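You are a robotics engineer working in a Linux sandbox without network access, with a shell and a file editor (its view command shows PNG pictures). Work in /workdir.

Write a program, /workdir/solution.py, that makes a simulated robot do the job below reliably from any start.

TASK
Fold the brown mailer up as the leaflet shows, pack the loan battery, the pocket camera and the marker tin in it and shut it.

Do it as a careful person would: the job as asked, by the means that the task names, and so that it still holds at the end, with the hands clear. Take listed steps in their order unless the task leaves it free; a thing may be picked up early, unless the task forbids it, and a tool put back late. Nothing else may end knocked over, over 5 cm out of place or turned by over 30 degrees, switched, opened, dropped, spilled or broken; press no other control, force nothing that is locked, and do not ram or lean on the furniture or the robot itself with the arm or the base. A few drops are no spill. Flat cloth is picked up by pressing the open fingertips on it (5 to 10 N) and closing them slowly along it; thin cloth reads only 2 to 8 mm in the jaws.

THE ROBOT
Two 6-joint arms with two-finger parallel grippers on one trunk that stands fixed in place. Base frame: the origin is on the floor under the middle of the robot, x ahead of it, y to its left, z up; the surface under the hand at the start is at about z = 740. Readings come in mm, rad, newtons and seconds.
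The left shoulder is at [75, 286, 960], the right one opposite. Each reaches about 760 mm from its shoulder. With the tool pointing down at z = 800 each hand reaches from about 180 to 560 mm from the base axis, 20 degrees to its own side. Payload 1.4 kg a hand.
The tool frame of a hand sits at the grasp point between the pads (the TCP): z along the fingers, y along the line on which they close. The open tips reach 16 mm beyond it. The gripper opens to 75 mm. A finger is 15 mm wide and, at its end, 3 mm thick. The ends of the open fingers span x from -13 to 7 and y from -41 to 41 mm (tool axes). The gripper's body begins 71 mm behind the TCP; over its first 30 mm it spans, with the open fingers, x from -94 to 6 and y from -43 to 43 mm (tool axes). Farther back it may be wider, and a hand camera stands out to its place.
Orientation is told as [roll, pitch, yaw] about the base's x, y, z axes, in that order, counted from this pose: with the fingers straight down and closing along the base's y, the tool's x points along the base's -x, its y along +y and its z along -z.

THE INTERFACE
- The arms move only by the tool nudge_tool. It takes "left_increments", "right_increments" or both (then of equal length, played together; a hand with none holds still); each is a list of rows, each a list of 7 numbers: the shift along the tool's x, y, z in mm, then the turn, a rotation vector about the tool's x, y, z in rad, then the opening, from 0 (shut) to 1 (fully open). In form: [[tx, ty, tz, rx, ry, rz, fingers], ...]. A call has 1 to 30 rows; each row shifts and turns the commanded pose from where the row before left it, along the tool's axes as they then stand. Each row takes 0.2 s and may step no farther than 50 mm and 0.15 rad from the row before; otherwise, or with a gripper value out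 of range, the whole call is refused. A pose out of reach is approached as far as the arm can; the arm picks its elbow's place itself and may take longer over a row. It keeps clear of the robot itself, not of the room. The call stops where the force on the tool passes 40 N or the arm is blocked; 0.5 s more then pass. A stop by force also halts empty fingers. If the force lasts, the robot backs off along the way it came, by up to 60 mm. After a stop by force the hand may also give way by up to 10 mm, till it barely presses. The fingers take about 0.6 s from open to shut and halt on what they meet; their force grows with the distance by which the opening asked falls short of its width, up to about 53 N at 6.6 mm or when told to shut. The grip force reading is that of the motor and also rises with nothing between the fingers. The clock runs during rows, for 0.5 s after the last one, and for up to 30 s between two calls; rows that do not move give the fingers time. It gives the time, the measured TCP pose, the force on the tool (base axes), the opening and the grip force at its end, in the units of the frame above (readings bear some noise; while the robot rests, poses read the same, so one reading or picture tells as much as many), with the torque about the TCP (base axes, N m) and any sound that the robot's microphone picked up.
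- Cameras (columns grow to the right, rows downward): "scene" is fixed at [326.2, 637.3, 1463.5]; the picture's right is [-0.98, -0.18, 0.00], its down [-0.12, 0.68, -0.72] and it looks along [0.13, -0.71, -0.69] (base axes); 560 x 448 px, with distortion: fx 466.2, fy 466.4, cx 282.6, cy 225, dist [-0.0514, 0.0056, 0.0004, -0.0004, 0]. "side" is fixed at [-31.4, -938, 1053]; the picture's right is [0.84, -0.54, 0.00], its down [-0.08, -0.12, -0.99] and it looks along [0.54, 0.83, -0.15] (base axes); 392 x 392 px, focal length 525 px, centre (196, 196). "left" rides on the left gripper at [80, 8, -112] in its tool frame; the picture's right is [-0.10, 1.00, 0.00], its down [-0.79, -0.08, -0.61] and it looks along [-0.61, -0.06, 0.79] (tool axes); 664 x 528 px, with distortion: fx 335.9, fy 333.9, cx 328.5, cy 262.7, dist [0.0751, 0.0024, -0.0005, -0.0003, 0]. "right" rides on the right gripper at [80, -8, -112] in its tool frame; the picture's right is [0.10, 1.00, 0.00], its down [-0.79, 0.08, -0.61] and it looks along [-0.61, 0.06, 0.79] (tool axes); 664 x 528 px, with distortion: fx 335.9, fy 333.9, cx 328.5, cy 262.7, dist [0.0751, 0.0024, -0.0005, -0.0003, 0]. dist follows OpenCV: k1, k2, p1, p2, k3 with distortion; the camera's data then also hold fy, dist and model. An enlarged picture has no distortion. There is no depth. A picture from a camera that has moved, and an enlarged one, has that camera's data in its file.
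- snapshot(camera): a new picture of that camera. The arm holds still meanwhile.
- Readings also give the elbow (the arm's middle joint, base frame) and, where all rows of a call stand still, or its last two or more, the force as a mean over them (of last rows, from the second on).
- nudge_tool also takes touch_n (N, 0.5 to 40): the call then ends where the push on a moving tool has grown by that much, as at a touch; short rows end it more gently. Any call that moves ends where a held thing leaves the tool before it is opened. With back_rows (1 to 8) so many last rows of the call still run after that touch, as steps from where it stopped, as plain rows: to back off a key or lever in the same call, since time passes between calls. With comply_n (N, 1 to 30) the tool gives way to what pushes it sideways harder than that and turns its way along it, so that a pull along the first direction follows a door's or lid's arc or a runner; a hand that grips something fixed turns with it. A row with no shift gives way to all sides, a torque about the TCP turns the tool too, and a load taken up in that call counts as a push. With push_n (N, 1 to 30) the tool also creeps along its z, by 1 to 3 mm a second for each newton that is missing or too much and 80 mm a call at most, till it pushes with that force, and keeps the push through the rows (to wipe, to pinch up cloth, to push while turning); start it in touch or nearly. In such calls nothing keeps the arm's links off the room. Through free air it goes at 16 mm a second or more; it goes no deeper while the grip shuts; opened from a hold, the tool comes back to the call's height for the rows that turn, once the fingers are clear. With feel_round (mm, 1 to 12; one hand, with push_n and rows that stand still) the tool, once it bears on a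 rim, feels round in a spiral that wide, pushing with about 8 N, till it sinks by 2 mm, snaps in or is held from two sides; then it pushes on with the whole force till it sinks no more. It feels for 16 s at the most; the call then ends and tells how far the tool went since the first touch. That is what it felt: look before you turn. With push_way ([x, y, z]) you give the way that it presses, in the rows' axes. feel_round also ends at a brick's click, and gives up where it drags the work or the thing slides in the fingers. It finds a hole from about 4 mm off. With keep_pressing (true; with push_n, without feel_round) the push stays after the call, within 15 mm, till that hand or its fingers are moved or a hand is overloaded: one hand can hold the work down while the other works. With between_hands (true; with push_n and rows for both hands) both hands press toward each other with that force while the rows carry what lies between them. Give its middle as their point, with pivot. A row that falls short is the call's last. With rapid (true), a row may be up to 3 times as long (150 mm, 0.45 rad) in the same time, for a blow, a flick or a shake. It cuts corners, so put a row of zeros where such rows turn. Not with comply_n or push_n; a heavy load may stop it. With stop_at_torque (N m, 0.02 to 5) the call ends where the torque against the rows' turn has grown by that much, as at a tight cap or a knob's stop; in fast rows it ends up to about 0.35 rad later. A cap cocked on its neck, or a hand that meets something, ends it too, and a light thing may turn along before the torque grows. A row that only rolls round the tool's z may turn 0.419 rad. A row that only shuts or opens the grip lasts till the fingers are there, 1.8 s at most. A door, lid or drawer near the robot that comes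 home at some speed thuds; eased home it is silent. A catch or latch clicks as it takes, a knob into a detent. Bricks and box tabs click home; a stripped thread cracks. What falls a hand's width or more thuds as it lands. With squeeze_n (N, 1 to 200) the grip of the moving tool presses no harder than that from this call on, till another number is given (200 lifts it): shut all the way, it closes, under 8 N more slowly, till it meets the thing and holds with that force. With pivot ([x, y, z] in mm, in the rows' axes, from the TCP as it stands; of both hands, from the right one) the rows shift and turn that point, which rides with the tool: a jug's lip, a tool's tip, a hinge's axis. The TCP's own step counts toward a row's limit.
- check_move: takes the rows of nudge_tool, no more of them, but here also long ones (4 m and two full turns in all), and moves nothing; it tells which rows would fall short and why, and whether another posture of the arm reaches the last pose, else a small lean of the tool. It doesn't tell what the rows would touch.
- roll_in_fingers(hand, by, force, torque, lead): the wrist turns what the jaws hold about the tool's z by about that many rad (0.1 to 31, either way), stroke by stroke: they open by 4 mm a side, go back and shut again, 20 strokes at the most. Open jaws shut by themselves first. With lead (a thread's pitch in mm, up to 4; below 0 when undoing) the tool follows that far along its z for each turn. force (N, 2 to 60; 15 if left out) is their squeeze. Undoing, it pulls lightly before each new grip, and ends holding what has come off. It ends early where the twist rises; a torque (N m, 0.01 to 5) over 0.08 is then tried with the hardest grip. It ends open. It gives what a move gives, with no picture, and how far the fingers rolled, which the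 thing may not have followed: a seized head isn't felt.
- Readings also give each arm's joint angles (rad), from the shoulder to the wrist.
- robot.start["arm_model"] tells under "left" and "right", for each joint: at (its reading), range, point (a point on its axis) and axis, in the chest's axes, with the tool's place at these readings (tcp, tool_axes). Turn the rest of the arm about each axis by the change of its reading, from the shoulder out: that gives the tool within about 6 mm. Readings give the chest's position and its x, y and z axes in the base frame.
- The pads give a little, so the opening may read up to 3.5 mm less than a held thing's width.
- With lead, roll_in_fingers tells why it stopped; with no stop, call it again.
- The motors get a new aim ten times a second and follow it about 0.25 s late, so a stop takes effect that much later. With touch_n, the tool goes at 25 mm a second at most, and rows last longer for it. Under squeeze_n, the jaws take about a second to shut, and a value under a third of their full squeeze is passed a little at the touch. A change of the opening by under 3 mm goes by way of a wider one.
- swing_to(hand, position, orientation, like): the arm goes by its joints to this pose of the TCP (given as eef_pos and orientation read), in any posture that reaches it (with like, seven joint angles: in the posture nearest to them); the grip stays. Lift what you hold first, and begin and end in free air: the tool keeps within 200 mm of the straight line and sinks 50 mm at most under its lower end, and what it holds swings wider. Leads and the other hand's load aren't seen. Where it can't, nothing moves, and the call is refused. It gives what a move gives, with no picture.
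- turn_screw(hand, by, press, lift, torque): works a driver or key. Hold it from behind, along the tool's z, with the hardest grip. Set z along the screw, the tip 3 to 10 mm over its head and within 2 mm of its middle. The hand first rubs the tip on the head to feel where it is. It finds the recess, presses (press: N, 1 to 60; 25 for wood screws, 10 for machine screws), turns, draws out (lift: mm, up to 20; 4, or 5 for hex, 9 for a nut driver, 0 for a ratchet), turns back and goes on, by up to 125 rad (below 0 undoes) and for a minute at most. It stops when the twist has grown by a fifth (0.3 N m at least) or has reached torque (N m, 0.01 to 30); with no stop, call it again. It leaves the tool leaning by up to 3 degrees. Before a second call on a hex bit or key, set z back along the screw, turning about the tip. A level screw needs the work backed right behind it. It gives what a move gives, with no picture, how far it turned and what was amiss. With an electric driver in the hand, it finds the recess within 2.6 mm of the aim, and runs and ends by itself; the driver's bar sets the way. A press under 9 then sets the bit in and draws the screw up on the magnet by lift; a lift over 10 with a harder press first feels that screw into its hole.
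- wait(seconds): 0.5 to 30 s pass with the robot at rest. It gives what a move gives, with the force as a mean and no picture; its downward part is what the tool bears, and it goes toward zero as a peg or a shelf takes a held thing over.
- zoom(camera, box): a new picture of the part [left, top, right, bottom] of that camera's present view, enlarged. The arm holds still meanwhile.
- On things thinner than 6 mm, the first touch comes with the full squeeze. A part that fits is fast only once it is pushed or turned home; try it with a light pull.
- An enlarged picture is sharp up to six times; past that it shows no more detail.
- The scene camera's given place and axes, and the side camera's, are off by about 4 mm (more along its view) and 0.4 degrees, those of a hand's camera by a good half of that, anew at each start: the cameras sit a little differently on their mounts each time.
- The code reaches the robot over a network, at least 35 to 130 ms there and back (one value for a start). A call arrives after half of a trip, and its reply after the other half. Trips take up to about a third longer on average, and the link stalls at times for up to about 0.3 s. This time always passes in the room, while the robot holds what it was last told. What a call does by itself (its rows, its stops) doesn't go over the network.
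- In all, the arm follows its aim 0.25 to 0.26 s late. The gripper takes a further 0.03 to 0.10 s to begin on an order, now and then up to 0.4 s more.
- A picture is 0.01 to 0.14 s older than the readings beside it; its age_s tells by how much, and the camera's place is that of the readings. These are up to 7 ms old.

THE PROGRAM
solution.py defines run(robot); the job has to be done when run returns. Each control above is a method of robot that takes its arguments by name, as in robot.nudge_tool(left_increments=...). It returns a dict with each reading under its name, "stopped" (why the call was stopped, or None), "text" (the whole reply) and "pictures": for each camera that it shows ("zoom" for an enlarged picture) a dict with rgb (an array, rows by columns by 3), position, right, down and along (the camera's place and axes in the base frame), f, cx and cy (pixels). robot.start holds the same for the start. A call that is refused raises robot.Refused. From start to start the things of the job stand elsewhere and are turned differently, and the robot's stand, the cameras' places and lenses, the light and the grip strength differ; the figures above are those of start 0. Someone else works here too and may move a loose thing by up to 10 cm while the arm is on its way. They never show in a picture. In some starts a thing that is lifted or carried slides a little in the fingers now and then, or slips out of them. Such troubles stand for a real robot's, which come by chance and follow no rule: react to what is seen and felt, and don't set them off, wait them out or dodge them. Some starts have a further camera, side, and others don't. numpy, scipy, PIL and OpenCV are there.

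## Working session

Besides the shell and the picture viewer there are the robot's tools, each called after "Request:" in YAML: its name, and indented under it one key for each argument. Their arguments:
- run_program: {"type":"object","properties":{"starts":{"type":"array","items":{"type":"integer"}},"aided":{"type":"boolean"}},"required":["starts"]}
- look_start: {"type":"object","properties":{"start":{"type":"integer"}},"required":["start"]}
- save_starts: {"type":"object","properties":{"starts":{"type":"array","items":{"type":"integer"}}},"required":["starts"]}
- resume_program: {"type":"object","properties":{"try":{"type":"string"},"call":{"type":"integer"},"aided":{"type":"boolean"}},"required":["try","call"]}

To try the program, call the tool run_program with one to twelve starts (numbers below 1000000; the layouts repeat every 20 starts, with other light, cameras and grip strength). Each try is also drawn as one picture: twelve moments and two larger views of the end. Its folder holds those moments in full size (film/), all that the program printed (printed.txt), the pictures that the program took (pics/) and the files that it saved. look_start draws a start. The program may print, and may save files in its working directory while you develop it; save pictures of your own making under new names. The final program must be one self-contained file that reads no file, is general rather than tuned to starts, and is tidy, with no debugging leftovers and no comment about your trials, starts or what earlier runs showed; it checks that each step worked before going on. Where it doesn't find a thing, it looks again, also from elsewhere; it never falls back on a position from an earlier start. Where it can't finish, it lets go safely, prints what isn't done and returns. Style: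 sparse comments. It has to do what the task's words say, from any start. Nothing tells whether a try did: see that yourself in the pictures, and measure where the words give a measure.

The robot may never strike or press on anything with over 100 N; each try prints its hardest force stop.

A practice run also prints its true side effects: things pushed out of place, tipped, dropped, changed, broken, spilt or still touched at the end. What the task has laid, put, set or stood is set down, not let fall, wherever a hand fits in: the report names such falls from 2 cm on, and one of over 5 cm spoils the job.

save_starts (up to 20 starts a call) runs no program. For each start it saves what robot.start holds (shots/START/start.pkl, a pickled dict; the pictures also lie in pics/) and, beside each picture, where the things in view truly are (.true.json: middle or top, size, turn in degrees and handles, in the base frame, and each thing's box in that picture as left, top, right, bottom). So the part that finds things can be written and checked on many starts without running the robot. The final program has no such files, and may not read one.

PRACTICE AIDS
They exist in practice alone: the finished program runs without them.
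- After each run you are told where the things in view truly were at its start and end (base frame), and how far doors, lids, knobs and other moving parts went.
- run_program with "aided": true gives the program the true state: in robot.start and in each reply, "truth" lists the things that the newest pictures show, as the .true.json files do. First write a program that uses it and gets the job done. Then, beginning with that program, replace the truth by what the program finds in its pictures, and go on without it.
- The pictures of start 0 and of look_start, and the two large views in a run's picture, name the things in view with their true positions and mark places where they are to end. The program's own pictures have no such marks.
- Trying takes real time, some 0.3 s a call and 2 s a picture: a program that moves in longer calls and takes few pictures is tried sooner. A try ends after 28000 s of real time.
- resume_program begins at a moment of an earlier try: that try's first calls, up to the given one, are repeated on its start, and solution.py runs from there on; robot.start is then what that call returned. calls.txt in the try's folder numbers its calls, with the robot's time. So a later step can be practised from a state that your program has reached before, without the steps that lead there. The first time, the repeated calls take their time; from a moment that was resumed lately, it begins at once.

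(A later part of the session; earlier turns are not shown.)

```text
truly, parts that move: brown mailer left front ear turns from 90 (shut) to 0 (open) degrees: -0 at the start, -7.4 to 2.8 on the way, -1 at the end; brown mailer front wall turns from 90 (shut) to 0 (open) degrees: 0 at the start, 0 to 144.4 on the way, 86.1 at the end; brown mailer left outer wall turns from 90 (shut) to 0 (open) degrees: -0 at the start, -2 to 6.3 on the way, -0 at the end; brown mailer left wall top turns from 90 (shut) to 0 (open) degrees: -0 at the start, -0.1 to 51.6 on the way, 8.4 at the end; brown mailer left inner wall turns from 90 (shut) to 0 (open) degrees: -0 at the start, -0.3 to 17.7 on the way, 2.9 at the end; brown mailer right inner wall turns from 90 (shut) to 0 (open) degrees: -0 at the start, -0 to 0.2 on the way, 0.1 at the end; brown mailer right back ear turns from 90 (shut) to 0 (open) degrees: 0 at the start, -17.8 to 0 on the way, -6.6 at the end; brown mailer right wall top turns from 90 (shut) to 0 (open) degrees: -0 at the start, -0.1 to -0 on the way, -0 at the end
FAILED could not fold the right front ear ensure<fold_front_and_ears<fold_and_pack<job<guarded
END t 627.8 calls 317 cpu 18

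start 4: the program ran to its end; ended at 632 s after 336 calls; force stops 0; side effects: none; picture: runs/060_start4/film.png
truly, at the start (base frame, mm): brown mailer middle [379.0, 39.0, 741.0], turned 132.0 degrees; loan battery middle [504.0, 325.0, 753.0], turned -26.0 degrees; brown mailer inside top [376.0, 36.0, 742.0], turned 132.0 degrees; pocket camera middle [469.0, -196.0, 754.0], turned -169.0 degrees; marker tin middle [398.0, -228.0, 752.0], turned 127.0 degrees; brown mailer left lid wing middle [336.0, -144.0, 741.0], turned to 0.0 degrees (shut 90.0, open 0.0); brown mailer lid middle [266.0, -63.0, 741.0], turned to -0.0 degrees (shut 90.0, open 0.0); brown mailer tuck flap middle [212.0, -112.0, 741.0], turned to -0.0 degrees (shut 90.0, open 0.0); brown mailer right wall top middle [278.0, 151.0, 741.0], turned to -0.0 degrees (shut 90.0, open 0.0); brown mailer right outer wall middle [297.0, 130.0, 741.0], turned to -0.0 degrees (shut 90.0, open 0.0); brown mailer right inner wall middle [260.0, 171.0, 741.0], turned to -0.0 degrees (shut 90.0, open 0.0); brown mailer left back ear middle [400.0, -97.0, 741.0], turned to 0.0 degrees (shut 90.0, open 0.0); brown mailer right front ear middle [358.0, 175.0, 741.0], turned to -0.0 degrees (shut 90.0, open 0.0); brown mailer right back ear middle [246.0, 74.0, 741.0], turned to 0.0 degrees (shut 90.0, open 0.0); brown mailer back wall middle [322.0, -13.0, 741.0], turned to -0.0 degrees (shut 90.0, open 0.0); brown mailer left outer wall middle [461.0, -52.0, 741.0], turned to -0.0 degrees (shut 90.0, open 0.0)
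truly, at the end (base frame, mm): brown mailer middle [381.0, 55.0, 741.0], turned -89.0 degrees; loan battery middle [475.0, 306.0, 753.0], turned 61.0 degrees; brown mailer inside top [385.0, 56.0, 742.0], turned -89.0 degrees; pocket camera middle [501.0, -263.0, 754.0], turned -86.0 degrees; marker tin middle [593.0, -201.0, 752.0], turned 146.0 degrees; brown mailer left front ear middle [327.0, 170.0, 765.0], turned to -1.1 degrees (shut 90.0, open 0.0); brown mailer right front ear middle [330.0, -61.0, 765.0], turned to -1.1 degrees (shut 90.0, open 0.0); brown mailer left lid wing middle [458.0, 163.0, 841.0], turned to 11.7 degrees (shut 90.0, open 0.0); brown mailer right lid wing middle [465.0, -50.0, 840.0], turned to 0.0 degrees (shut 90.0, open 0.0); brown mailer tuck flap middle [482.0, 57.0, 908.0], turned to 0.0 degrees (shut 90.0, open 0.0); brown mailer front wall middle [329.0, 55.0, 767.0], turned to 86.8 degrees (shut 90.0, open 0.0); brown mailer left outer wall middle [379.0, 177.0, 741.0], turned to 0.2 degrees (shut 90.0, open 0.0); brown mailer right outer wall middle [383.0, -67.0, 741.0], turned to -0.0 degrees (shut 90.0, open 0.0); brown mailer left wall top middle [379.0, 206.0, 741.0], turned to -0.1 degrees (shut 90.0, open 0.0); brown mailer right wall top middle [384.0, -95.0, 741.0], turned to 9.0 degrees (shut 90.0, open 0.0); brown mailer right inner wall middle [384.0, -122.0, 746.0], turned to 0.0 degrees (shut 90.0, open 0.0)
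truly, parts that move: brown mailer left lid wing turns from 90 (shut) to 0 (open) degrees: 0 at the start, 0 to 37.6 on the way, 11.7 at the end; brown mailer lid turns from 90 (shut) to 0 (open) degrees: -0 at the start, -0 to 19 on the way, 5.1 at the end; brown mailer tuck flap turns from 90 (shut) to 0 (open) degrees: -0 at the start, -0 to 0.1 on the way, 0 at the end; brown mailer right wall top turns from 90 (shut) to 0 (open) degrees: -0 at the start, -0.1 to 50.7 on the way, 9 at the end; brown mailer right outer wall turns from 90 (shut) to 0 (open) degrees: -0 at the start, -0.7 to 7.3 on the way, -0 at the end; brown mailer right inner wall turns from 90 (shut) to 0 (open) degrees: -0 at the start, -3.6 to 15 on the way, 0 at the end; brown mailer left back ear turns from 90 (shut) to 0 (open) degrees: 0 at the start, -14 to 0.1 on the way, -1 at the end; brown mailer right front ear turns from 90 (shut) to 0 (open) degrees: -0 at the start, -9.7 to 2.5 on the way, -1.1 at the end
FAILED could not fold the left front ear ensure<fold_front_and_ears<fold_and_pack<job<guarded
END t 632.2 calls 336 cpu 26

start 8: the program ran to its end; ended at 522 s after 262 calls; force stops 0; side effects: none; picture: runs/060_start8/film.png
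truly, at the start (base frame, mm): brown mailer middle [446.0, 58.0, 741.0], turned -58.0 degrees; loan battery middle [708.0, 207.0, 753.0], turned 13.0 degrees; brown mailer inside top [449.0, 60.0, 742.0], turned -58.0 degrees; pocket camera middle [356.0, -228.0, 754.0], turned -100.0 degrees; marker tin middle [688.0, -151.0, 752.0], turned 161.0 degrees; brown mailer right front ear middle [442.0, -79.0, 741.0], turned to -0.0 degrees (shut 90.0, open 0.0); brown mailer left front ear middle [321.0, 117.0, 741.0], turned to -0.0 degrees (shut 90.0, open 0.0); brown mailer left wall top middle [367.0, 186.0, 741.0], turned to -0.0 degrees (shut 90.0, open 0.0); brown mailer left outer wall middle [382.0, 162.0, 741.0], turned to -0.0 degrees (shut 90.0, open 0.0); brown mailer left inner wall middle [352.0, 210.0, 741.0], turned to 0.0 degrees (shut 90.0, open 0.0); brown mailer front wall middle [381.0, 18.0, 741.0], turned to 0.0 degrees (shut 90.0, open 0.0); brown mailer right wall top middle [525.0, -69.0, 741.0], turned to -0.0 degrees (shut 90.0, open 0.0); brown mailer right outer wall middle [510.0, -45.0, 741.0], turned to -0.0 degrees (shut 90.0, open 0.0); brown mailer right inner wall middle [539.0, -93.0, 741.0], turned to 0.0 degrees (shut 90.0, open 0.0); brown mailer left back ear middle [449.0, 196.0, 741.0], turned to 0.0 degrees (shut 90.0, open 0.0); marker block middle [464.0, -395.0, 752.0], turned 96.0 degrees
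truly, at the end (base frame, mm): brown mailer middle [413.0, 116.0, 741.0], turned -92.0 degrees; loan battery middle [708.0, 207.0, 753.0], turned 13.0 degrees; brown mailer inside top [417.0, 116.0, 742.0], turned -92.0 degrees; pocket camera middle [537.0, -255.0, 754.0], turned -85.0 degrees; marker tin middle [688.0, -151.0, 752.0], turned 161.0 degrees; brown mailer right front ear middle [357.0, 2.0, 765.0], turned to -1.1 degrees (shut 90.0, open 0.0); brown mailer left front ear middle [363.0, 233.0, 765.0], turned to -1.1 degrees (shut 90.0, open 0.0); brown mailer front wall middle [360.0, 117.0, 767.0], turned to 86.9 degrees (shut 90.0, open 0.0); brown mailer left lid wing middle [497.0, 220.0, 840.0], turned to 11.8 degrees (shut 90.0, open 0.0); brown mailer tuck flap middle [518.0, 113.0, 907.0], turned to -0.0 degrees (shut 90.0, open 0.0); brown mailer right lid wing middle [495.0, 7.0, 839.0], turned to 0.0 degrees (shut 90.0, open 0.0); brown mailer lid middle [497.0, 114.0, 837.0], turned to 5.0 degrees (shut 90.0, open 0.0); brown mailer right inner wall middle [408.0, -61.0, 747.0], turned to 3.4 degrees (shut 90.0, open 0.0); brown mailer right wall top middle [409.0, -34.0, 741.0], turned to 8.5 degrees (shut 90.0, open 0.0); brown mailer right outer wall middle [409.0, -6.0, 741.0], turned to -0.0 degrees (shut 90.0, open 0.0); brown mailer left outer wall middle [416.0, 238.0, 741.0], turned to 0.2 degrees (shut 90.0, open 0.0)
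truly, parts that move: brown mailer right front ear turns from 90 (shut) to 0 (open) degrees: -0 at the start, -9.9 to 3.3 on the way, -1.1 at the end; brown mailer left front ear turns from 90 (shut) to 0 (open) degrees: -0 at the start, -9.9 to 1.2 on the way, -1.1 at the end; brown mailer left wall top turns from 90 (shut) to 0 (open) degrees: -0 at the start, -0.1 to 0.3 on the way, 0.2 at the end; brown mailer left outer wall turns from 90 (shut) to 0 (open) degrees: -0 at the start, -0.6 to 0.6 on the way, 0.2 at the end; brown mailer left inner wall turns from 90 (shut) to 0 (open) degrees: 0 at the start, 0 to 0.3 on the way, 0.3 at the end; brown mailer front wall turns from 90 (shut) to 0 (open) degrees: 0 at the start, 0 to 145.7 on the way, 86.9 at the end; brown mailer right wall top turns from 90 (shut) to 0 (open) degrees: -0 at the start, -0.1 to 51.9 on the way, 8.5 at the end; brown mailer right outer wall turns from 90 (shut) to 0 (open) degrees: -0 at the start, -1 to 6 on the way, -0 at the end
FAILED could not fold the left front ear ensure<fold_front_and_ears<fold_and_pack<job<guarded
END t 521.6 calls 262 cpu 13

start 9: the program ran to its end; ended at 772 s after 379 calls; force stops 1, the hardest at 40 N; side effects: none; picture: runs/060_start9/film.png
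truly, at the start (base frame, mm): brown mailer middle [383.0, 95.0, 741.0], turned 139.0 degrees; loan battery middle [444.0, 313.0, 753.0], turned -28.0 degrees; brown mailer inside top [381.0, 92.0, 742.0], turned 139.0 degrees; pocket camera middle [434.0, -210.0, 754.0], turned -111.0 degrees; marker tin middle [658.0, -183.0, 752.0], turned 75.0 degrees; brown mailer left lid wing middle [362.0, -91.0, 741.0], turned to 0.0 degrees (shut 90.0, open 0.0); brown mailer lid middle [282.0, -20.0, 741.0], turned to -0.0 degrees (shut 90.0, open 0.0); brown mailer tuck flap middle [234.0, -75.0, 741.0], turned to -0.0 degrees (shut 90.0, open 0.0); brown mailer left back ear middle [420.0, -38.0, 741.0], turned to 0.0 degrees (shut 90.0, open 0.0); brown mailer back wall middle [332.0, 37.0, 741.0], turned to -0.0 degrees (shut 90.0, open 0.0); brown mailer right outer wall middle [292.0, 175.0, 741.0], turned to -0.0 degrees (shut 90.0, open 0.0); brown mailer right back ear middle [247.0, 114.0, 741.0], turned to 0.0 degrees (shut 90.0, open 0.0); brown mailer right wall top middle [270.0, 194.0, 741.0], turned to -0.0 degrees (shut 90.0, open 0.0); brown mailer right lid wing middle [201.0, 49.0, 741.0], turned to 0.0 degrees (shut 90.0, open 0.0); brown mailer left outer wall middle [475.0, 15.0, 741.0], turned to -0.0 degrees (shut 90.0, open 0.0); brown mailer right inner wall middle [249.0, 212.0, 741.0], turned to 0.0 degrees (shut 90.0, open 0.0)
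truly, at the end (base frame, mm): brown mailer middle [430.0, 115.0, 741.0], turned -92.0 degrees; loan battery middle [498.0, 335.0, 753.0], turned -3.0 degrees; brown mailer inside top [434.0, 114.0, 742.0], turned -92.0 degrees; pocket camera middle [511.0, -268.0, 754.0], turned -86.0 degrees; marker tin middle [658.0, -183.0, 752.0], turned 75.0 degrees; brown mailer left front ear middle [381.0, 232.0, 765.0], turned to -1.1 degrees (shut 90.0, open 0.0); brown mailer front wall middle [378.0, 116.0, 767.0], turned to 87.1 degrees (shut 90.0, open 0.0); brown mailer right front ear middle [374.0, 1.0, 765.0], turned to -1.1 degrees (shut 90.0, open 0.0); brown mailer left lid wing middle [514.0, 218.0, 840.0], turned to 12.5 degrees (shut 90.0, open 0.0); brown mailer tuck flap middle [534.0, 111.0, 907.0], turned to -0.1 degrees (shut 90.0, open 0.0); brown mailer right lid wing middle [511.0, 6.0, 839.0], turned to 0.0 degrees (shut 90.0, open 0.0); brown mailer lid middle [514.0, 112.0, 837.0], turned to 6.0 degrees (shut 90.0, open 0.0); brown mailer right inner wall middle [425.0, -63.0, 746.0], turned to 1.8 degrees (shut 90.0, open 0.0); brown mailer right wall top middle [426.0, -36.0, 741.0], turned to 8.8 degrees (shut 90.0, open 0.0); brown mailer right outer wall middle [427.0, -7.0, 741.0], turned to -0.1 degrees (shut 90.0, open 0.0); brown mailer left outer wall middle [434.0, 237.0, 741.0], turned to 0.2 degrees (shut 90.0, open 0.0)
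truly, parts that move: brown mailer left lid wing turns from 90 (shut) to 0 (open) degrees: 0 at the start, 0 to 36.5 on the way, 12.5 at the end; brown mailer lid turns from 90 (shut) to 0 (open) degrees: -0 at the start, -0.3 to 20.5 on the way, 6 at the end; brown mailer tuck flap turns from 90 (shut) to 0 (open) degrees: -0 at the start, -0.2 to -0 on the way, -0.1 at the end; brown mailer left back ear turns from 90 (shut) to 0 (open) degrees: 0 at the start, -14.6 to 0.9 on the way, -0.9 at the end; brown mailer back wall turns from 90 (shut) to 0 (open) degrees: -0 at the start, -0.6 to 89.2 on the way, 68.1 at the end; brown mailer right outer wall turns from 90 (shut) to 0 (open) degrees: -0 at the start, -0.9 to 6.1 on the way, -0.1 at the end; brown mailer right back ear turns from 90 (shut) to 0 (open) degrees: 0 at the start, -14.6 to 1.2 on the way, -0.9 at the end; brown mailer right wall top turns from 90 (shut) to 0 (open) degrees: -0 at the start, -0.1 to 53.8 on the way, 8.8 at the end
FAILED could not fold the left front ear ensure<fold_front_and_ears<fold_and_pack<job<guarded
END t 771.1 calls 379 cpu 25

start 10: the program ran to its end; ended at 529 s after 254 calls; force stops 0; side effects: none; picture: runs/060_start10/film.png
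truly, at the start (base frame, mm): brown mailer middle [467.0, 37.0, 741.0], turned -116.0 degrees; loan battery middle [693.0, 303.0, 753.0], turned -99.0 degrees; brown mailer inside top [471.0, 35.0, 742.0], turned -116.0 degrees; pocket camera middle [522.0, -161.0, 754.0], turned 23.0 degrees; marker tin middle [618.0, -160.0, 752.0], turned 147.0 degrees; marker block middle [409.0, -445.0, 752.0], turned 82.0 degrees; marker block middle [409.0, -545.0, 752.0], turned 6.0 degrees; brown mailer front wall middle [399.0, 71.0, 741.0], turned to 0.0 degrees (shut 90.0, open 0.0); brown mailer left front ear middle [451.0, 174.0, 741.0], turned to -0.0 degrees (shut 90.0, open 0.0); marker block middle [464.0, -345.0, 752.0], turned 96.0 degrees; marker block middle [409.0, -645.0, 752.0], turned -6.0 degrees; brown mailer right front ear middle [348.0, -33.0, 741.0], turned to -0.0 degrees (shut 90.0, open 0.0); brown mailer left outer wall middle [522.0, 146.0, 741.0], turned to -0.0 degrees (shut 90.0, open 0.0); brown mailer left wall top middle [534.0, 171.0, 741.0], turned to -0.0 degrees (shut 90.0, open 0.0); brown mailer left inner wall middle [547.0, 196.0, 741.0], turned to -0.0 degrees (shut 90.0, open 0.0); brown mailer right outer wall middle [413.0, -72.0, 741.0], turned to -0.0 degrees (shut 90.0, open 0.0)
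truly, at the end (base frame, mm): brown mailer middle [467.0, 59.0, 741.0], turned -110.0 degrees; loan battery middle [693.0, 303.0, 753.0], turned -99.0 degrees; brown mailer inside top [470.0, 57.0, 742.0], turned -110.0 degrees; pocket camera middle [606.0, -55.0, 754.0], turned 143.0 degrees; marker tin middle [618.0, -160.0, 752.0], turned 147.0 degrees; brown mailer right lid wing middle [483.0, -61.0, 844.0], turned to 0.1 degrees (shut 90.0, open 0.0); brown mailer right front ear middle [378.0, -32.0, 765.0], turned to -1.0 degrees (shut 90.0, open 0.0); brown mailer tuck flap middle [519.0, 40.0, 915.0], turned to 0.0 degrees (shut 90.0, open 0.0); brown mailer left front ear middle [460.0, 183.0, 766.0], turned to 10.6 degrees (shut 90.0, open 0.0); brown mailer left lid wing middle [550.0, 141.0, 844.0], turned to 16.2 degrees (shut 90.0, open 0.0); brown mailer front wall middle [417.0, 76.0, 767.0], turned to 86.7 degrees (shut 90.0, open 0.0); brown mailer right inner wall middle [406.0, -108.0, 746.0], turned to 1.2 degrees (shut 90.0, open 0.0); brown mailer right back ear middle [478.0, -68.0, 765.0], turned to -1.0 degrees (shut 90.0, open 0.0); brown mailer right wall top middle [416.0, -83.0, 741.0], turned to 8.7 degrees (shut 90.0, open 0.0); brown mailer lid middle [519.0, 40.0, 843.0], turned to 6.3 degrees (shut 90.0, open 0.0); brown mailer right outer wall middle [425.0, -56.0, 741.0], turned to -0.0 degrees (shut 90.0, open 0.0)
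truly, parts that move: brown mailer front wall turns from 90 (shut) to 0 (open) degrees: 0 at the start, 0 to 145.2 on the way, 86.7 at the end; brown mailer left front ear turns from 90 (shut) to 0 (open) degrees: -0 at the start, -8.9 to 23 on the way, 10.6 at the end; brown mailer right front ear turns from 90 (shut) to 0 (open) degrees: -0 at the start, -8.9 to 2.6 on the way, -1 at the end; brown mailer left outer wall turns from 90 (shut) to 0 (open) degrees: -0 at the start, -1.9 to 0.6 on the way, 0 at the end; brown mailer left wall top turns from 90 (shut) to 0 (open) degrees: -0 at the start, -0.1 to 1.1 on the way, 1.1 at the end; brown mailer left inner wall turns from 90 (shut) to 0 (open) degrees: -0 at the start, -0 to 0.6 on the way, 0.6 at the end; brown mailer right outer wall turns from 90 (shut) to 0 (open) degrees: -0 at the start, -1.8 to 7.8 on the way, -0 at the end; brown mailer right inner wall turns from 90 (shut) to 0 (open) degrees: -0 at the start, -1.8 to 16 on the way, 1.2 at the end
FAILED could not fold the left front ear ensure<fold_front_and_ears<fold_and_pack<job<guarded
END t 528.3 calls 254 cpu 15

start 11: the program ran to its end; ended at 447 s after 245 calls; force stops 0; side effects: pocket camera was let fall 5 cm into its place; picture: runs/060_start11/film.png
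truly, at the start (base frame, mm): brown mailer middle [445.0, -79.0, 741.0], turned -94.0 degrees; loan battery middle [552.0, 138.0, 753.0], turned 61.0 degrees; brown mailer inside top [449.0, -79.0, 742.0], turned -94.0 degrees; pocket camera middle [449.0, -390.0, 754.0], turned -162.0 degrees; marker tin middle [593.0, -276.0, 752.0], turned -38.0 degrees; brown mailer left front ear middle [378.0, 42.0, 741.0], turned to -0.0 degrees (shut 90.0, open 0.0); brown mailer front wall middle [368.0, -73.0, 741.0], turned to 0.0 degrees (shut 90.0, open 0.0); brown mailer right front ear middle [361.0, -189.0, 741.0], turned to -0.0 degrees (shut 90.0, open 0.0); brown mailer right wall top middle [434.0, -229.0, 741.0], turned to -0.0 degrees (shut 90.0, open 0.0); brown mailer right inner wall middle [432.0, -256.0, 741.0], turned to 0.0 degrees (shut 90.0, open 0.0); brown mailer right outer wall middle [436.0, -200.0, 741.0], turned to -0.0 degrees (shut 90.0, open 0.0); brown mailer left outer wall middle [453.0, 43.0, 741.0], turned to -0.0 degrees (shut 90.0, open 0.0); brown mailer left wall top middle [455.0, 71.0, 741.0], turned to -0.0 degrees (shut 90.0, open 0.0); brown mailer left inner wall middle [457.0, 99.0, 741.0], turned to 0.0 degrees (shut 90.0, open 0.0); brown mailer right back ear middle [512.0, -199.0, 741.0], turned to 0.0 degrees (shut 90.0, open 0.0); brown mailer left back ear middle [528.0, 31.0, 741.0], turned to 0.0 degrees (shut 90.0, open 0.0)
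truly, at the end (base frame, mm): brown mailer middle [404.0, -13.0, 741.0], turned -90.0 degrees; loan battery middle [608.0, 154.0, 753.0], turned -15.0 degrees; brown mailer inside top [408.0, -13.0, 742.0], turned -90.0 degrees; pocket camera middle [442.0, -382.0, 758.0], turned -155.0 degrees; marker tin middle [483.0, -294.0, 752.0], turned -38.0 degrees; brown mailer right lid wing middle [451.0, -119.0, 844.0], turned to 16.6 degrees (shut 90.0, open 0.0); brown mailer tuck flap middle [453.0, -13.0, 916.0], turned to -0.0 degrees (shut 90.0, open 0.0); brown mailer lid middle [455.0, -13.0, 843.0], turned to 3.9 degrees (shut 90.0, open 0.0); brown mailer left lid wing middle [455.0, 94.0, 844.0], turned to 0.0 degrees (shut 90.0, open 0.0); brown mailer right back ear middle [457.0, -129.0, 765.0], turned to -1.1 degrees (shut 90.0, open 0.0); brown mailer left back ear middle [456.0, 102.0, 765.0], turned to -1.1 degrees (shut 90.0, open 0.0); brown mailer back wall middle [456.0, -13.0, 767.0], turned to 88.1 degrees (shut 90.0, open 0.0); new filter middle [464.0, 325.0, 747.0], turned -90.0 degrees; brown mailer right outer wall middle [405.0, -135.0, 741.0], turned to -0.0 degrees (shut 90.0, open 0.0); brown mailer left inner wall middle [403.0, 161.0, 756.0], turned to 6.7 degrees (shut 90.0, open 0.0); brown mailer right wall top middle [405.0, -164.0, 741.0], turned to 0.0 degrees (shut 90.0, open 0.0)
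truly, parts that move: brown mailer left front ear turns from 90 (shut) to 0 (open) degrees: -0 at the start, -0 to 2.3 on the way, 1.2 at the end; brown mailer front wall turns from 90 (shut) to 0 (open) degrees: 0 at the start, 0 to 75.4 on the way, 33.2 at the end; brown mailer right front ear turns from 90 (shut) to 0 (open) degrees: -0 at the start, -0 to 1.3 on the way, 1 at the end; brown mailer right wall top turns from 90 (shut) to 0 (open) degrees: -0 at the start, -0.2 to -0 on the way, 0 at the end; brown mailer right inner wall turns from 90 (shut) to 0 (open) degrees: 0 at the start, 0 to 0.3 on the way, 0.3 at the end; brown mailer right outer wall turns from 90 (shut) to 0 (open) degrees: -0 at the start, -0 to 0.7 on the way, -0 at the end; brown mailer left outer wall turns from 90 (shut) to 0 (open) degrees: -0 at the start, -0.1 to 6.6 on the way, -0 at the end; brown mailer left wall top turns from 90 (shut) to 0 (open) degrees: -0 at the start, -0.1 to 52.7 on the way, 23.3 at the end
FAILED the camera was not found locate<clear_zones<fold_and_pack<job<guarded
END t 447.2 calls 245 cpu 17

start 14: the program ran to its end; ended at 221 s after 153 calls; force stops 0; side effects: none; picture: runs/060_start14/film.png
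truly, at the start (base frame, mm): brown mailer middle [397.0, 130.0, 741.0], turned -105.0 degrees; loan battery middle [466.0, 350.0, 753.0], turned 179.0 degrees; brown mailer inside top [401.0, 129.0, 742.0], turned -105.0 degrees; pocket camera middle [566.0, -256.0, 753.0], turned 8.0 degrees; marker tin middle [519.0, -162.0, 752.0], turned 42.0 degrees; brown mailer front wall middle [323.0, 149.0, 741.0], turned to 0.0 degrees (shut 90.0, open 0.0); brown mailer left front ear middle [353.0, 260.0, 741.0], turned to -0.0 degrees (shut 90.0, open 0.0); brown mailer left outer wall middle [428.0, 248.0, 741.0], turned to 0.0 degrees (shut 90.0, open 0.0); brown mailer back wall middle [471.0, 110.0, 741.0], turned to -0.0 degrees (shut 90.0, open 0.0); brown mailer left wall top middle [435.0, 275.0, 741.0], turned to -0.0 degrees (shut 90.0, open 0.0); brown mailer right front ear middle [295.0, 37.0, 741.0], turned to 0.0 degrees (shut 90.0, open 0.0); brown mailer left back ear middle [499.0, 222.0, 741.0], turned to 0.0 degrees (shut 90.0, open 0.0); brown mailer right outer wall middle [366.0, 12.0, 741.0], turned to 0.0 degrees (shut 90.0, open 0.0); brown mailer left inner wall middle [442.0, 302.0, 741.0], turned to -0.0 degrees (shut 90.0, open 0.0); marker block middle [359.0, -445.0, 752.0], turned 82.0 degrees; brown mailer right wall top middle [359.0, -16.0, 741.0], turned to -0.0 degrees (shut 90.0, open 0.0)
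truly, at the end (base frame, mm): brown mailer middle [397.0, 130.0, 741.0], turned -105.0 degrees; loan battery middle [466.0, 350.0, 753.0], turned 179.0 degrees; brown mailer inside top [401.0, 129.0, 742.0], turned -105.0 degrees; pocket camera middle [566.0, -256.0, 753.0], turned 8.0 degrees; marker tin middle [519.0, -162.0, 752.0], turned 42.0 degrees; brown mailer left front ear middle [353.0, 260.0, 741.0], turned to -0.0 degrees (shut 90.0, open 0.0); marker block middle [414.0, -345.0, 752.0], turned 96.0 degrees; marker block middle [359.0, -445.0, 752.0], turned 82.0 degrees; brown mailer left inner wall middle [442.0, 302.0, 741.0], turned to -0.0 degrees (shut 90.0, open 0.0); brown mailer left wall top middle [435.0, 275.0, 741.0], turned to -0.0 degrees (shut 90.0, open 0.0); brown mailer left outer wall middle [428.0, 248.0, 741.0], turned to 0.0 degrees (shut 90.0, open 0.0); brown mailer front wall middle [323.0, 149.0, 741.0], turned to 0.0 degrees (shut 90.0, open 0.0); new filter middle [414.0, 475.0, 747.0], turned -90.0 degrees; marker block middle [494.0, -345.0, 752.0], turned -174.0 degrees; marker block middle [359.0, -545.0, 752.0], turned 6.0 degrees; brown mailer left back ear middle [499.0, 222.0, 741.0], turned to 0.0 degrees (shut 90.0, open 0.0)
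truly, parts that move: brown mailer front wall turns from 90 (shut) to 0 (open) degrees: 0 at the start, 0 to 0 on the way, 0 at the end; brown mailer left front ear turns from 90 (shut) to 0 (open) degrees: -0 at the start, -0 to -0 on the way, -0 at the end; brown mailer left outer wall turns from 90 (shut) to 0 (open) degrees: 0 at the start, 0 to 0 on the way, 0 at the end; brown mailer back wall turns from 90 (shut) to 0 (open) degrees: -0 at the start, -0 to -0 on the way, -0 at the end; brown mailer left wall top turns from 90 (shut) to 0 (open) degrees: -0 at the start, -0 to -0 on the way, -0 at the end; brown mailer right front ear turns from 90 (shut) to 0 (open) degrees: 0 at the start, 0 to 0 on the way, 0 at the end; brown mailer left back ear turns from 90 (shut) to 0 (open) degrees: 0 at the start, 0 to 0 on the way, 0 at the end; brown mailer right outer wall turns from 90 (shut) to 0 (open) degrees: 0 at the start, 0 to 0 on the way, 0 at the end
FAILED could not make room for folding clear_zones<slide_to<prepare<job<guarded
END t 220.8 calls 153 cpu 22

start 15: the program ran to its end; ended at 1090 s after 541 calls; force stops 0; side effects: kit box is still touched; picture: runs/060_start15/film.png
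truly, at the start (base frame, mm): brown mailer middle [336.0, 102.0, 741.0], turned 55.0 degrees; loan battery middle [405.0, 378.0, 753.0], turned 66.0 degrees; brown mailer inside top [333.0, 104.0, 742.0], turned 55.0 degrees; pocket camera middle [545.0, -171.0, 754.0], turned 86.0 degrees; marker tin middle [557.0, -96.0, 752.0], turned 100.0 degrees; marker block middle [309.0, -495.0, 752.0], turned 6.0 degrees; brown mailer right outer wall middle [407.0, 201.0, 741.0], turned to -0.0 degrees (shut 90.0, open 0.0); brown mailer right wall top middle [423.0, 224.0, 741.0], turned to -0.0 degrees (shut 90.0, open 0.0); brown mailer right back ear middle [341.0, 240.0, 741.0], turned to 0.0 degrees (shut 90.0, open 0.0); marker block middle [309.0, -395.0, 752.0], turned 82.0 degrees; brown mailer right inner wall middle [439.0, 247.0, 741.0], turned to -0.0 degrees (shut 90.0, open 0.0); brown mailer right front ear middle [464.0, 152.0, 741.0], turned to -0.0 degrees (shut 90.0, open 0.0); marker block middle [309.0, -595.0, 752.0], turned -6.0 degrees; brown mailer back wall middle [273.0, 147.0, 741.0], turned to -0.0 degrees (shut 90.0, open 0.0); brown mailer right lid wing middle [272.0, 278.0, 741.0], turned to 0.0 degrees (shut 90.0, open 0.0); brown mailer front wall middle [398.0, 58.0, 741.0], turned to 0.0 degrees (shut 90.0, open 0.0)
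truly, at the end (base frame, mm): brown mailer middle [432.0, 39.0, 741.0], turned -85.0 degrees; loan battery middle [484.0, 415.0, 753.0], turned 15.0 degrees; brown mailer inside top [436.0, 39.0, 742.0], turned -85.0 degrees; pocket camera middle [404.0, 9.0, 756.0], turned -167.0 degrees; marker tin middle [611.0, -89.0, 752.0], turned 104.0 degrees; brown mailer left front ear middle [384.0, 129.0, 772.0], turned to 87.4 degrees (shut 90.0, open 0.0); brown mailer left back ear middle [453.0, 138.0, 767.0], turned to 82.7 degrees (shut 90.0, open 0.0); brown mailer front wall middle [372.0, 33.0, 765.0], turned to 68.8 degrees (shut 90.0, open 0.0); brown mailer left outer wall middle [420.0, 160.0, 741.0], turned to 0.6 degrees (shut 90.0, open 0.0); brown mailer back wall middle [484.0, 44.0, 767.0], turned to 85.7 degrees (shut 90.0, open 0.0); brown mailer left wall top middle [417.0, 188.0, 742.0], turned to 0.5 degrees (shut 90.0, open 0.0); brown mailer lid middle [486.0, 44.0, 843.0], turned to 4.5 degrees (shut 90.0, open 0.0); brown mailer left lid wing middle [476.0, 150.0, 844.0], turned to -1.3 degrees (shut 90.0, open 0.0); brown mailer left inner wall middle [415.0, 216.0, 742.0], turned to -0.0 degrees (shut 90.0, open 0.0); brown mailer right front ear middle [401.0, -59.0, 772.0], turned to 87.2 degrees (shut 90.0, open 0.0); brown mailer right back ear middle [471.0, -52.0, 767.0], turned to 88.3 degrees (shut 90.0, open 0.0)
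truly, parts that move: brown mailer right outer wall turns from 90 (shut) to 0 (open) degrees: -0 at the start, -0.1 to 90.5 on the way, 73.5 at the end; brown mailer right wall top turns from 90 (shut) to 0 (open) degrees: -0 at the start, -0.2 to 52 on the way, 20.7 at the end; brown mailer right back ear turns from 90 (shut) to 0 (open) degrees: 0 at the start, -13.7 to 150.4 on the way, 88.3 at the end; brown mailer right inner wall turns from 90 (shut) to 0 (open) degrees: -0 at the start, -1.6 to 17.5 on the way, 4.1 at the end; brown mailer right front ear turns from 90 (shut) to 0 (open) degrees: -0 at the start, -6 to 147.3 on the way, 87.2 at the end; brown mailer back wall turns from 90 (shut) to 0 (open) degrees: -0 at the start, -0.5 to 92 on the way, 85.7 at the end; brown mailer right lid wing turns from 90 (shut) to 0 (open) degrees: 0 at the start, -1.4 to 13.7 on the way, 5.3 at the end; brown mailer front wall turns from 90 (shut) to 0 (open) degrees: 0 at the start, 0 to 142.9 on the way, 68.8 at the end
FAILED could not lock the right side wall fold_sides<fold_and_pack<job<guarded
END t 1089.9 calls 541 cpu 40

start 17: the program ran to its end; ended at 1024 s after 531 calls; force stops 0; side effects: none; picture: runs/060_start17/film.png
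truly, at the start (base frame, mm): brown mailer middle [471.0, -28.0, 741.0], turned -103.0 degrees; loan battery middle [604.0, 276.0, 753.0], turned -76.0 degrees; brown mailer inside top [474.0, -29.0, 742.0], turned -103.0 degrees; pocket camera middle [726.0, -271.0, 754.0], turned 40.0 degrees; marker tin middle [595.0, -231.0, 752.0], turned -56.0 degrees; brown mailer left front ear middle [423.0, 101.0, 741.0], turned to -0.0 degrees (shut 90.0, open 0.0); marker block middle [409.0, -545.0, 752.0], turned 82.0 degrees; brown mailer front wall middle [396.0, -11.0, 741.0], turned to 0.0 degrees (shut 90.0, open 0.0); brown mailer left outer wall middle [498.0, 91.0, 741.0], turned to -0.0 degrees (shut 90.0, open 0.0); brown mailer left wall top middle [504.0, 118.0, 741.0], turned to -0.0 degrees (shut 90.0, open 0.0); marker block middle [464.0, -445.0, 752.0], turned 96.0 degrees; brown mailer left inner wall middle [510.0, 145.0, 741.0], turned to 0.0 degrees (shut 90.0, open 0.0); marker block middle [409.0, -645.0, 752.0], turned 6.0 degrees; brown mailer right front ear middle [372.0, -124.0, 741.0], turned to -0.0 degrees (shut 90.0, open 0.0); brown mailer left back ear middle [570.0, 68.0, 741.0], turned to 0.0 degrees (shut 90.0, open 0.0); marker block middle [544.0, -445.0, 752.0], turned -174.0 degrees
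truly, at the end (base frame, mm): brown mailer middle [415.0, -27.0, 741.0], turned -92.0 degrees; loan battery middle [426.0, 20.0, 755.0], turned -4.0 degrees; brown mailer inside top [419.0, -27.0, 742.0], turned -92.0 degrees; pocket camera middle [727.0, -275.0, 754.0], turned 38.0 degrees; marker tin middle [495.0, -279.0, 752.0], turned -53.0 degrees; brown mailer left lid wing middle [480.0, 78.0, 844.0], turned to 2.9 degrees (shut 90.0, open 0.0); brown mailer right lid wing middle [457.0, -119.0, 846.0], turned to 80.0 degrees (shut 90.0, open 0.0); brown mailer right wall top middle [412.0, -121.0, 793.0], turned to 86.5 degrees (shut 90.0, open 0.0); brown mailer left wall top middle [417.0, 67.0, 793.0], turned to 86.3 degrees (shut 90.0, open 0.0); brown mailer right outer wall middle [412.0, -123.0, 767.0], turned to 89.4 degrees (shut 90.0, open 0.0); brown mailer right front ear middle [381.0, -119.0, 767.0], turned to 89.4 degrees (shut 90.0, open 0.0); brown mailer left outer wall middle [417.0, 69.0, 767.0], turned to 89.4 degrees (shut 90.0, open 0.0); brown mailer right inner wall middle [412.0, -118.0, 768.0], turned to 92.6 degrees (shut 90.0, open 0.0); brown mailer left front ear middle [386.0, 68.0, 767.0], turned to 89.4 degrees (shut 90.0, open 0.0); brown mailer left inner wall middle [417.0, 64.0, 768.0], turned to 92.9 degrees (shut 90.0, open 0.0); brown mailer right back ear middle [444.0, -121.0, 768.0], turned to 89.4 degrees (shut 90.0, open 0.0)
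truly, parts that move: brown mailer left front ear turns from 90 (shut) to 0 (open) degrees: -0 at the start, -7.1 to 143.1 on the way, 89.4 at the end; brown mailer front wall turns from 90 (shut) to 0 (open) degrees: 0 at the start, 0 to 144.3 on the way, 85.3 at the end; brown mailer left outer wall turns from 90 (shut) to 0 (open) degrees: -0 at the start, -0.3 to 90.5 on the way, 89.4 at the end; brown mailer left wall top turns from 90 (shut) to 0 (open) degrees: -0 at the start, -0.1 to 89.2 on the way, 86.3 at the end; brown mailer left inner wall turns from 90 (shut) to 0 (open) degrees: 0 at the start, -3 to 108.7 on the way, 92.9 at the end; brown mailer right front ear turns from 90 (shut) to 0 (open) degrees: -0 at the start, -7.1 to 149.6 on the way, 89.4 at the end; brown mailer left back ear turns from 90 (shut) to 0 (open) degrees: 0 at the start, -14 to 145.6 on the way, 89.4 at the end; brown mailer right inner wall turns from 90 (shut) to 0 (open) degrees: 0 at the start, 0 to 109.6 on the way, 92.6 at the end
FAILED could not pack the camera pack_all<fold_and_pack<job<guarded
END t 1024.1 calls 531 cpu 35

start 19: the program ran to its end; ended at 932 s after 453 calls; force stops 1, the hardest at 40 N; side effects: kit box is still touched; picture: runs/060_start19/film.png
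truly, at the start (base frame, mm): brown mailer middle [437.0, -93.0, 741.0], turned -104.0 degrees; loan battery middle [486.0, 183.0, 753.0], turned 45.0 degrees; brown mailer inside top [441.0, -93.0, 742.0], turned -104.0 degrees; pocket camera middle [585.0, -303.0, 754.0], turned 32.0 degrees; marker tin middle [399.0, -323.0, 752.0], turned 24.0 degrees; brown mailer left front ear middle [391.0, 38.0, 741.0], turned to -0.0 degrees (shut 90.0, open 0.0); brown mailer right front ear middle [336.0, -187.0, 741.0], turned to -0.0 degrees (shut 90.0, open 0.0); brown mailer right inner wall middle [395.0, -265.0, 741.0], turned to 0.0 degrees (shut 90.0, open 0.0); brown mailer front wall middle [363.0, -74.0, 741.0], turned to 0.0 degrees (shut 90.0, open 0.0); brown mailer right wall top middle [401.0, -238.0, 741.0], turned to 0.0 degrees (shut 90.0, open 0.0); brown mailer right outer wall middle [408.0, -211.0, 741.0], turned to -0.0 degrees (shut 90.0, open 0.0); brown mailer left outer wall middle [466.0, 26.0, 741.0], turned to -0.0 degrees (shut 90.0, open 0.0); brown mailer left wall top middle [473.0, 53.0, 741.0], turned to -0.0 degrees (shut 90.0, open 0.0); brown mailer left inner wall middle [480.0, 80.0, 741.0], turned to -0.0 degrees (shut 90.0, open 0.0); brown mailer right back ear middle [483.0, -223.0, 741.0], turned to 0.0 degrees (shut 90.0, open 0.0); brown mailer left back ear middle [538.0, 2.0, 741.0], turned to 0.0 degrees (shut 90.0, open 0.0)
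truly, at the end (base frame, mm): brown mailer middle [417.0, -24.0, 741.0], turned -89.0 degrees; loan battery middle [614.0, 184.0, 753.0], turned -12.0 degrees; brown mailer inside top [421.0, -23.0, 742.0], turned -89.0 degrees; pocket camera middle [586.0, -355.0, 754.0], turned 84.0 degrees; marker tin middle [474.0, -319.0, 752.0], turned 21.0 degrees; brown mailer right front ear middle [383.0, -118.0, 770.0], turned to 88.1 degrees (shut 90.0, open 0.0); brown mailer right back ear middle [452.0, -119.0, 769.0], turned to 83.4 degrees (shut 90.0, open 0.0); brown mailer front wall middle [359.0, -25.0, 766.0], turned to 74.7 degrees (shut 90.0, open 0.0); brown mailer right outer wall middle [420.0, -145.0, 741.0], turned to 0.4 degrees (shut 90.0, open 0.0); brown mailer back wall middle [472.0, -22.0, 767.0], turned to 80.6 degrees (shut 90.0, open 0.0); brown mailer lid middle [483.0, -22.0, 842.0], turned to 1.4 degrees (shut 90.0, open 0.0); brown mailer right lid wing middle [486.0, -129.0, 843.0], turned to 0.8 degrees (shut 90.0, open 0.0); brown mailer right inner wall middle [421.0, -201.0, 742.0], turned to -0.1 degrees (shut 90.0, open 0.0); brown mailer left front ear middle [379.0, 70.0, 770.0], turned to 87.9 degrees (shut 90.0, open 0.0); brown mailer left back ear middle [448.0, 73.0, 769.0], turned to 83.3 degrees (shut 90.0, open 0.0); brown mailer left inner wall middle [414.0, 112.0, 794.0], turned to 57.5 degrees (shut 90.0, open 0.0)
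truly, parts that move: brown mailer left front ear turns from 90 (shut) to 0 (open) degrees: -0 at the start, -10.9 to 148.1 on the way, 87.9 at the end; brown mailer right front ear turns from 90 (shut) to 0 (open) degrees: -0 at the start, -10.9 to 149.5 on the way, 88.1 at the end; brown mailer right inner wall turns from 90 (shut) to 0 (open) degrees: 0 at the start, -0.1 to 0.2 on the way, -0.1 at the end; brown mailer front wall turns from 90 (shut) to 0 (open) degrees: 0 at the start, 0 to 146.2 on the way, 74.7 at the end; brown mailer right wall top turns from 90 (shut) to 0 (open) degrees: 0 at the start, -0.1 to 0.5 on the way, 0.3 at the end; brown mailer right outer wall turns from 90 (shut) to 0 (open) degrees: -0 at the start, -0 to 0.8 on the way, 0.4 at the end; brown mailer left outer wall turns from 90 (shut) to 0 (open) degrees: -0 at the start, -0.2 to 91.8 on the way, 29.7 at the end; brown mailer left wall top turns from 90 (shut) to 0 (open) degrees: -0 at the start, -0.1 to 55.6 on the way, 22.3 at the end
FAILED could not lock the left side wall fold_sides<fold_and_pack<job<guarded
END t 932.1 calls 453 cpu 19
```

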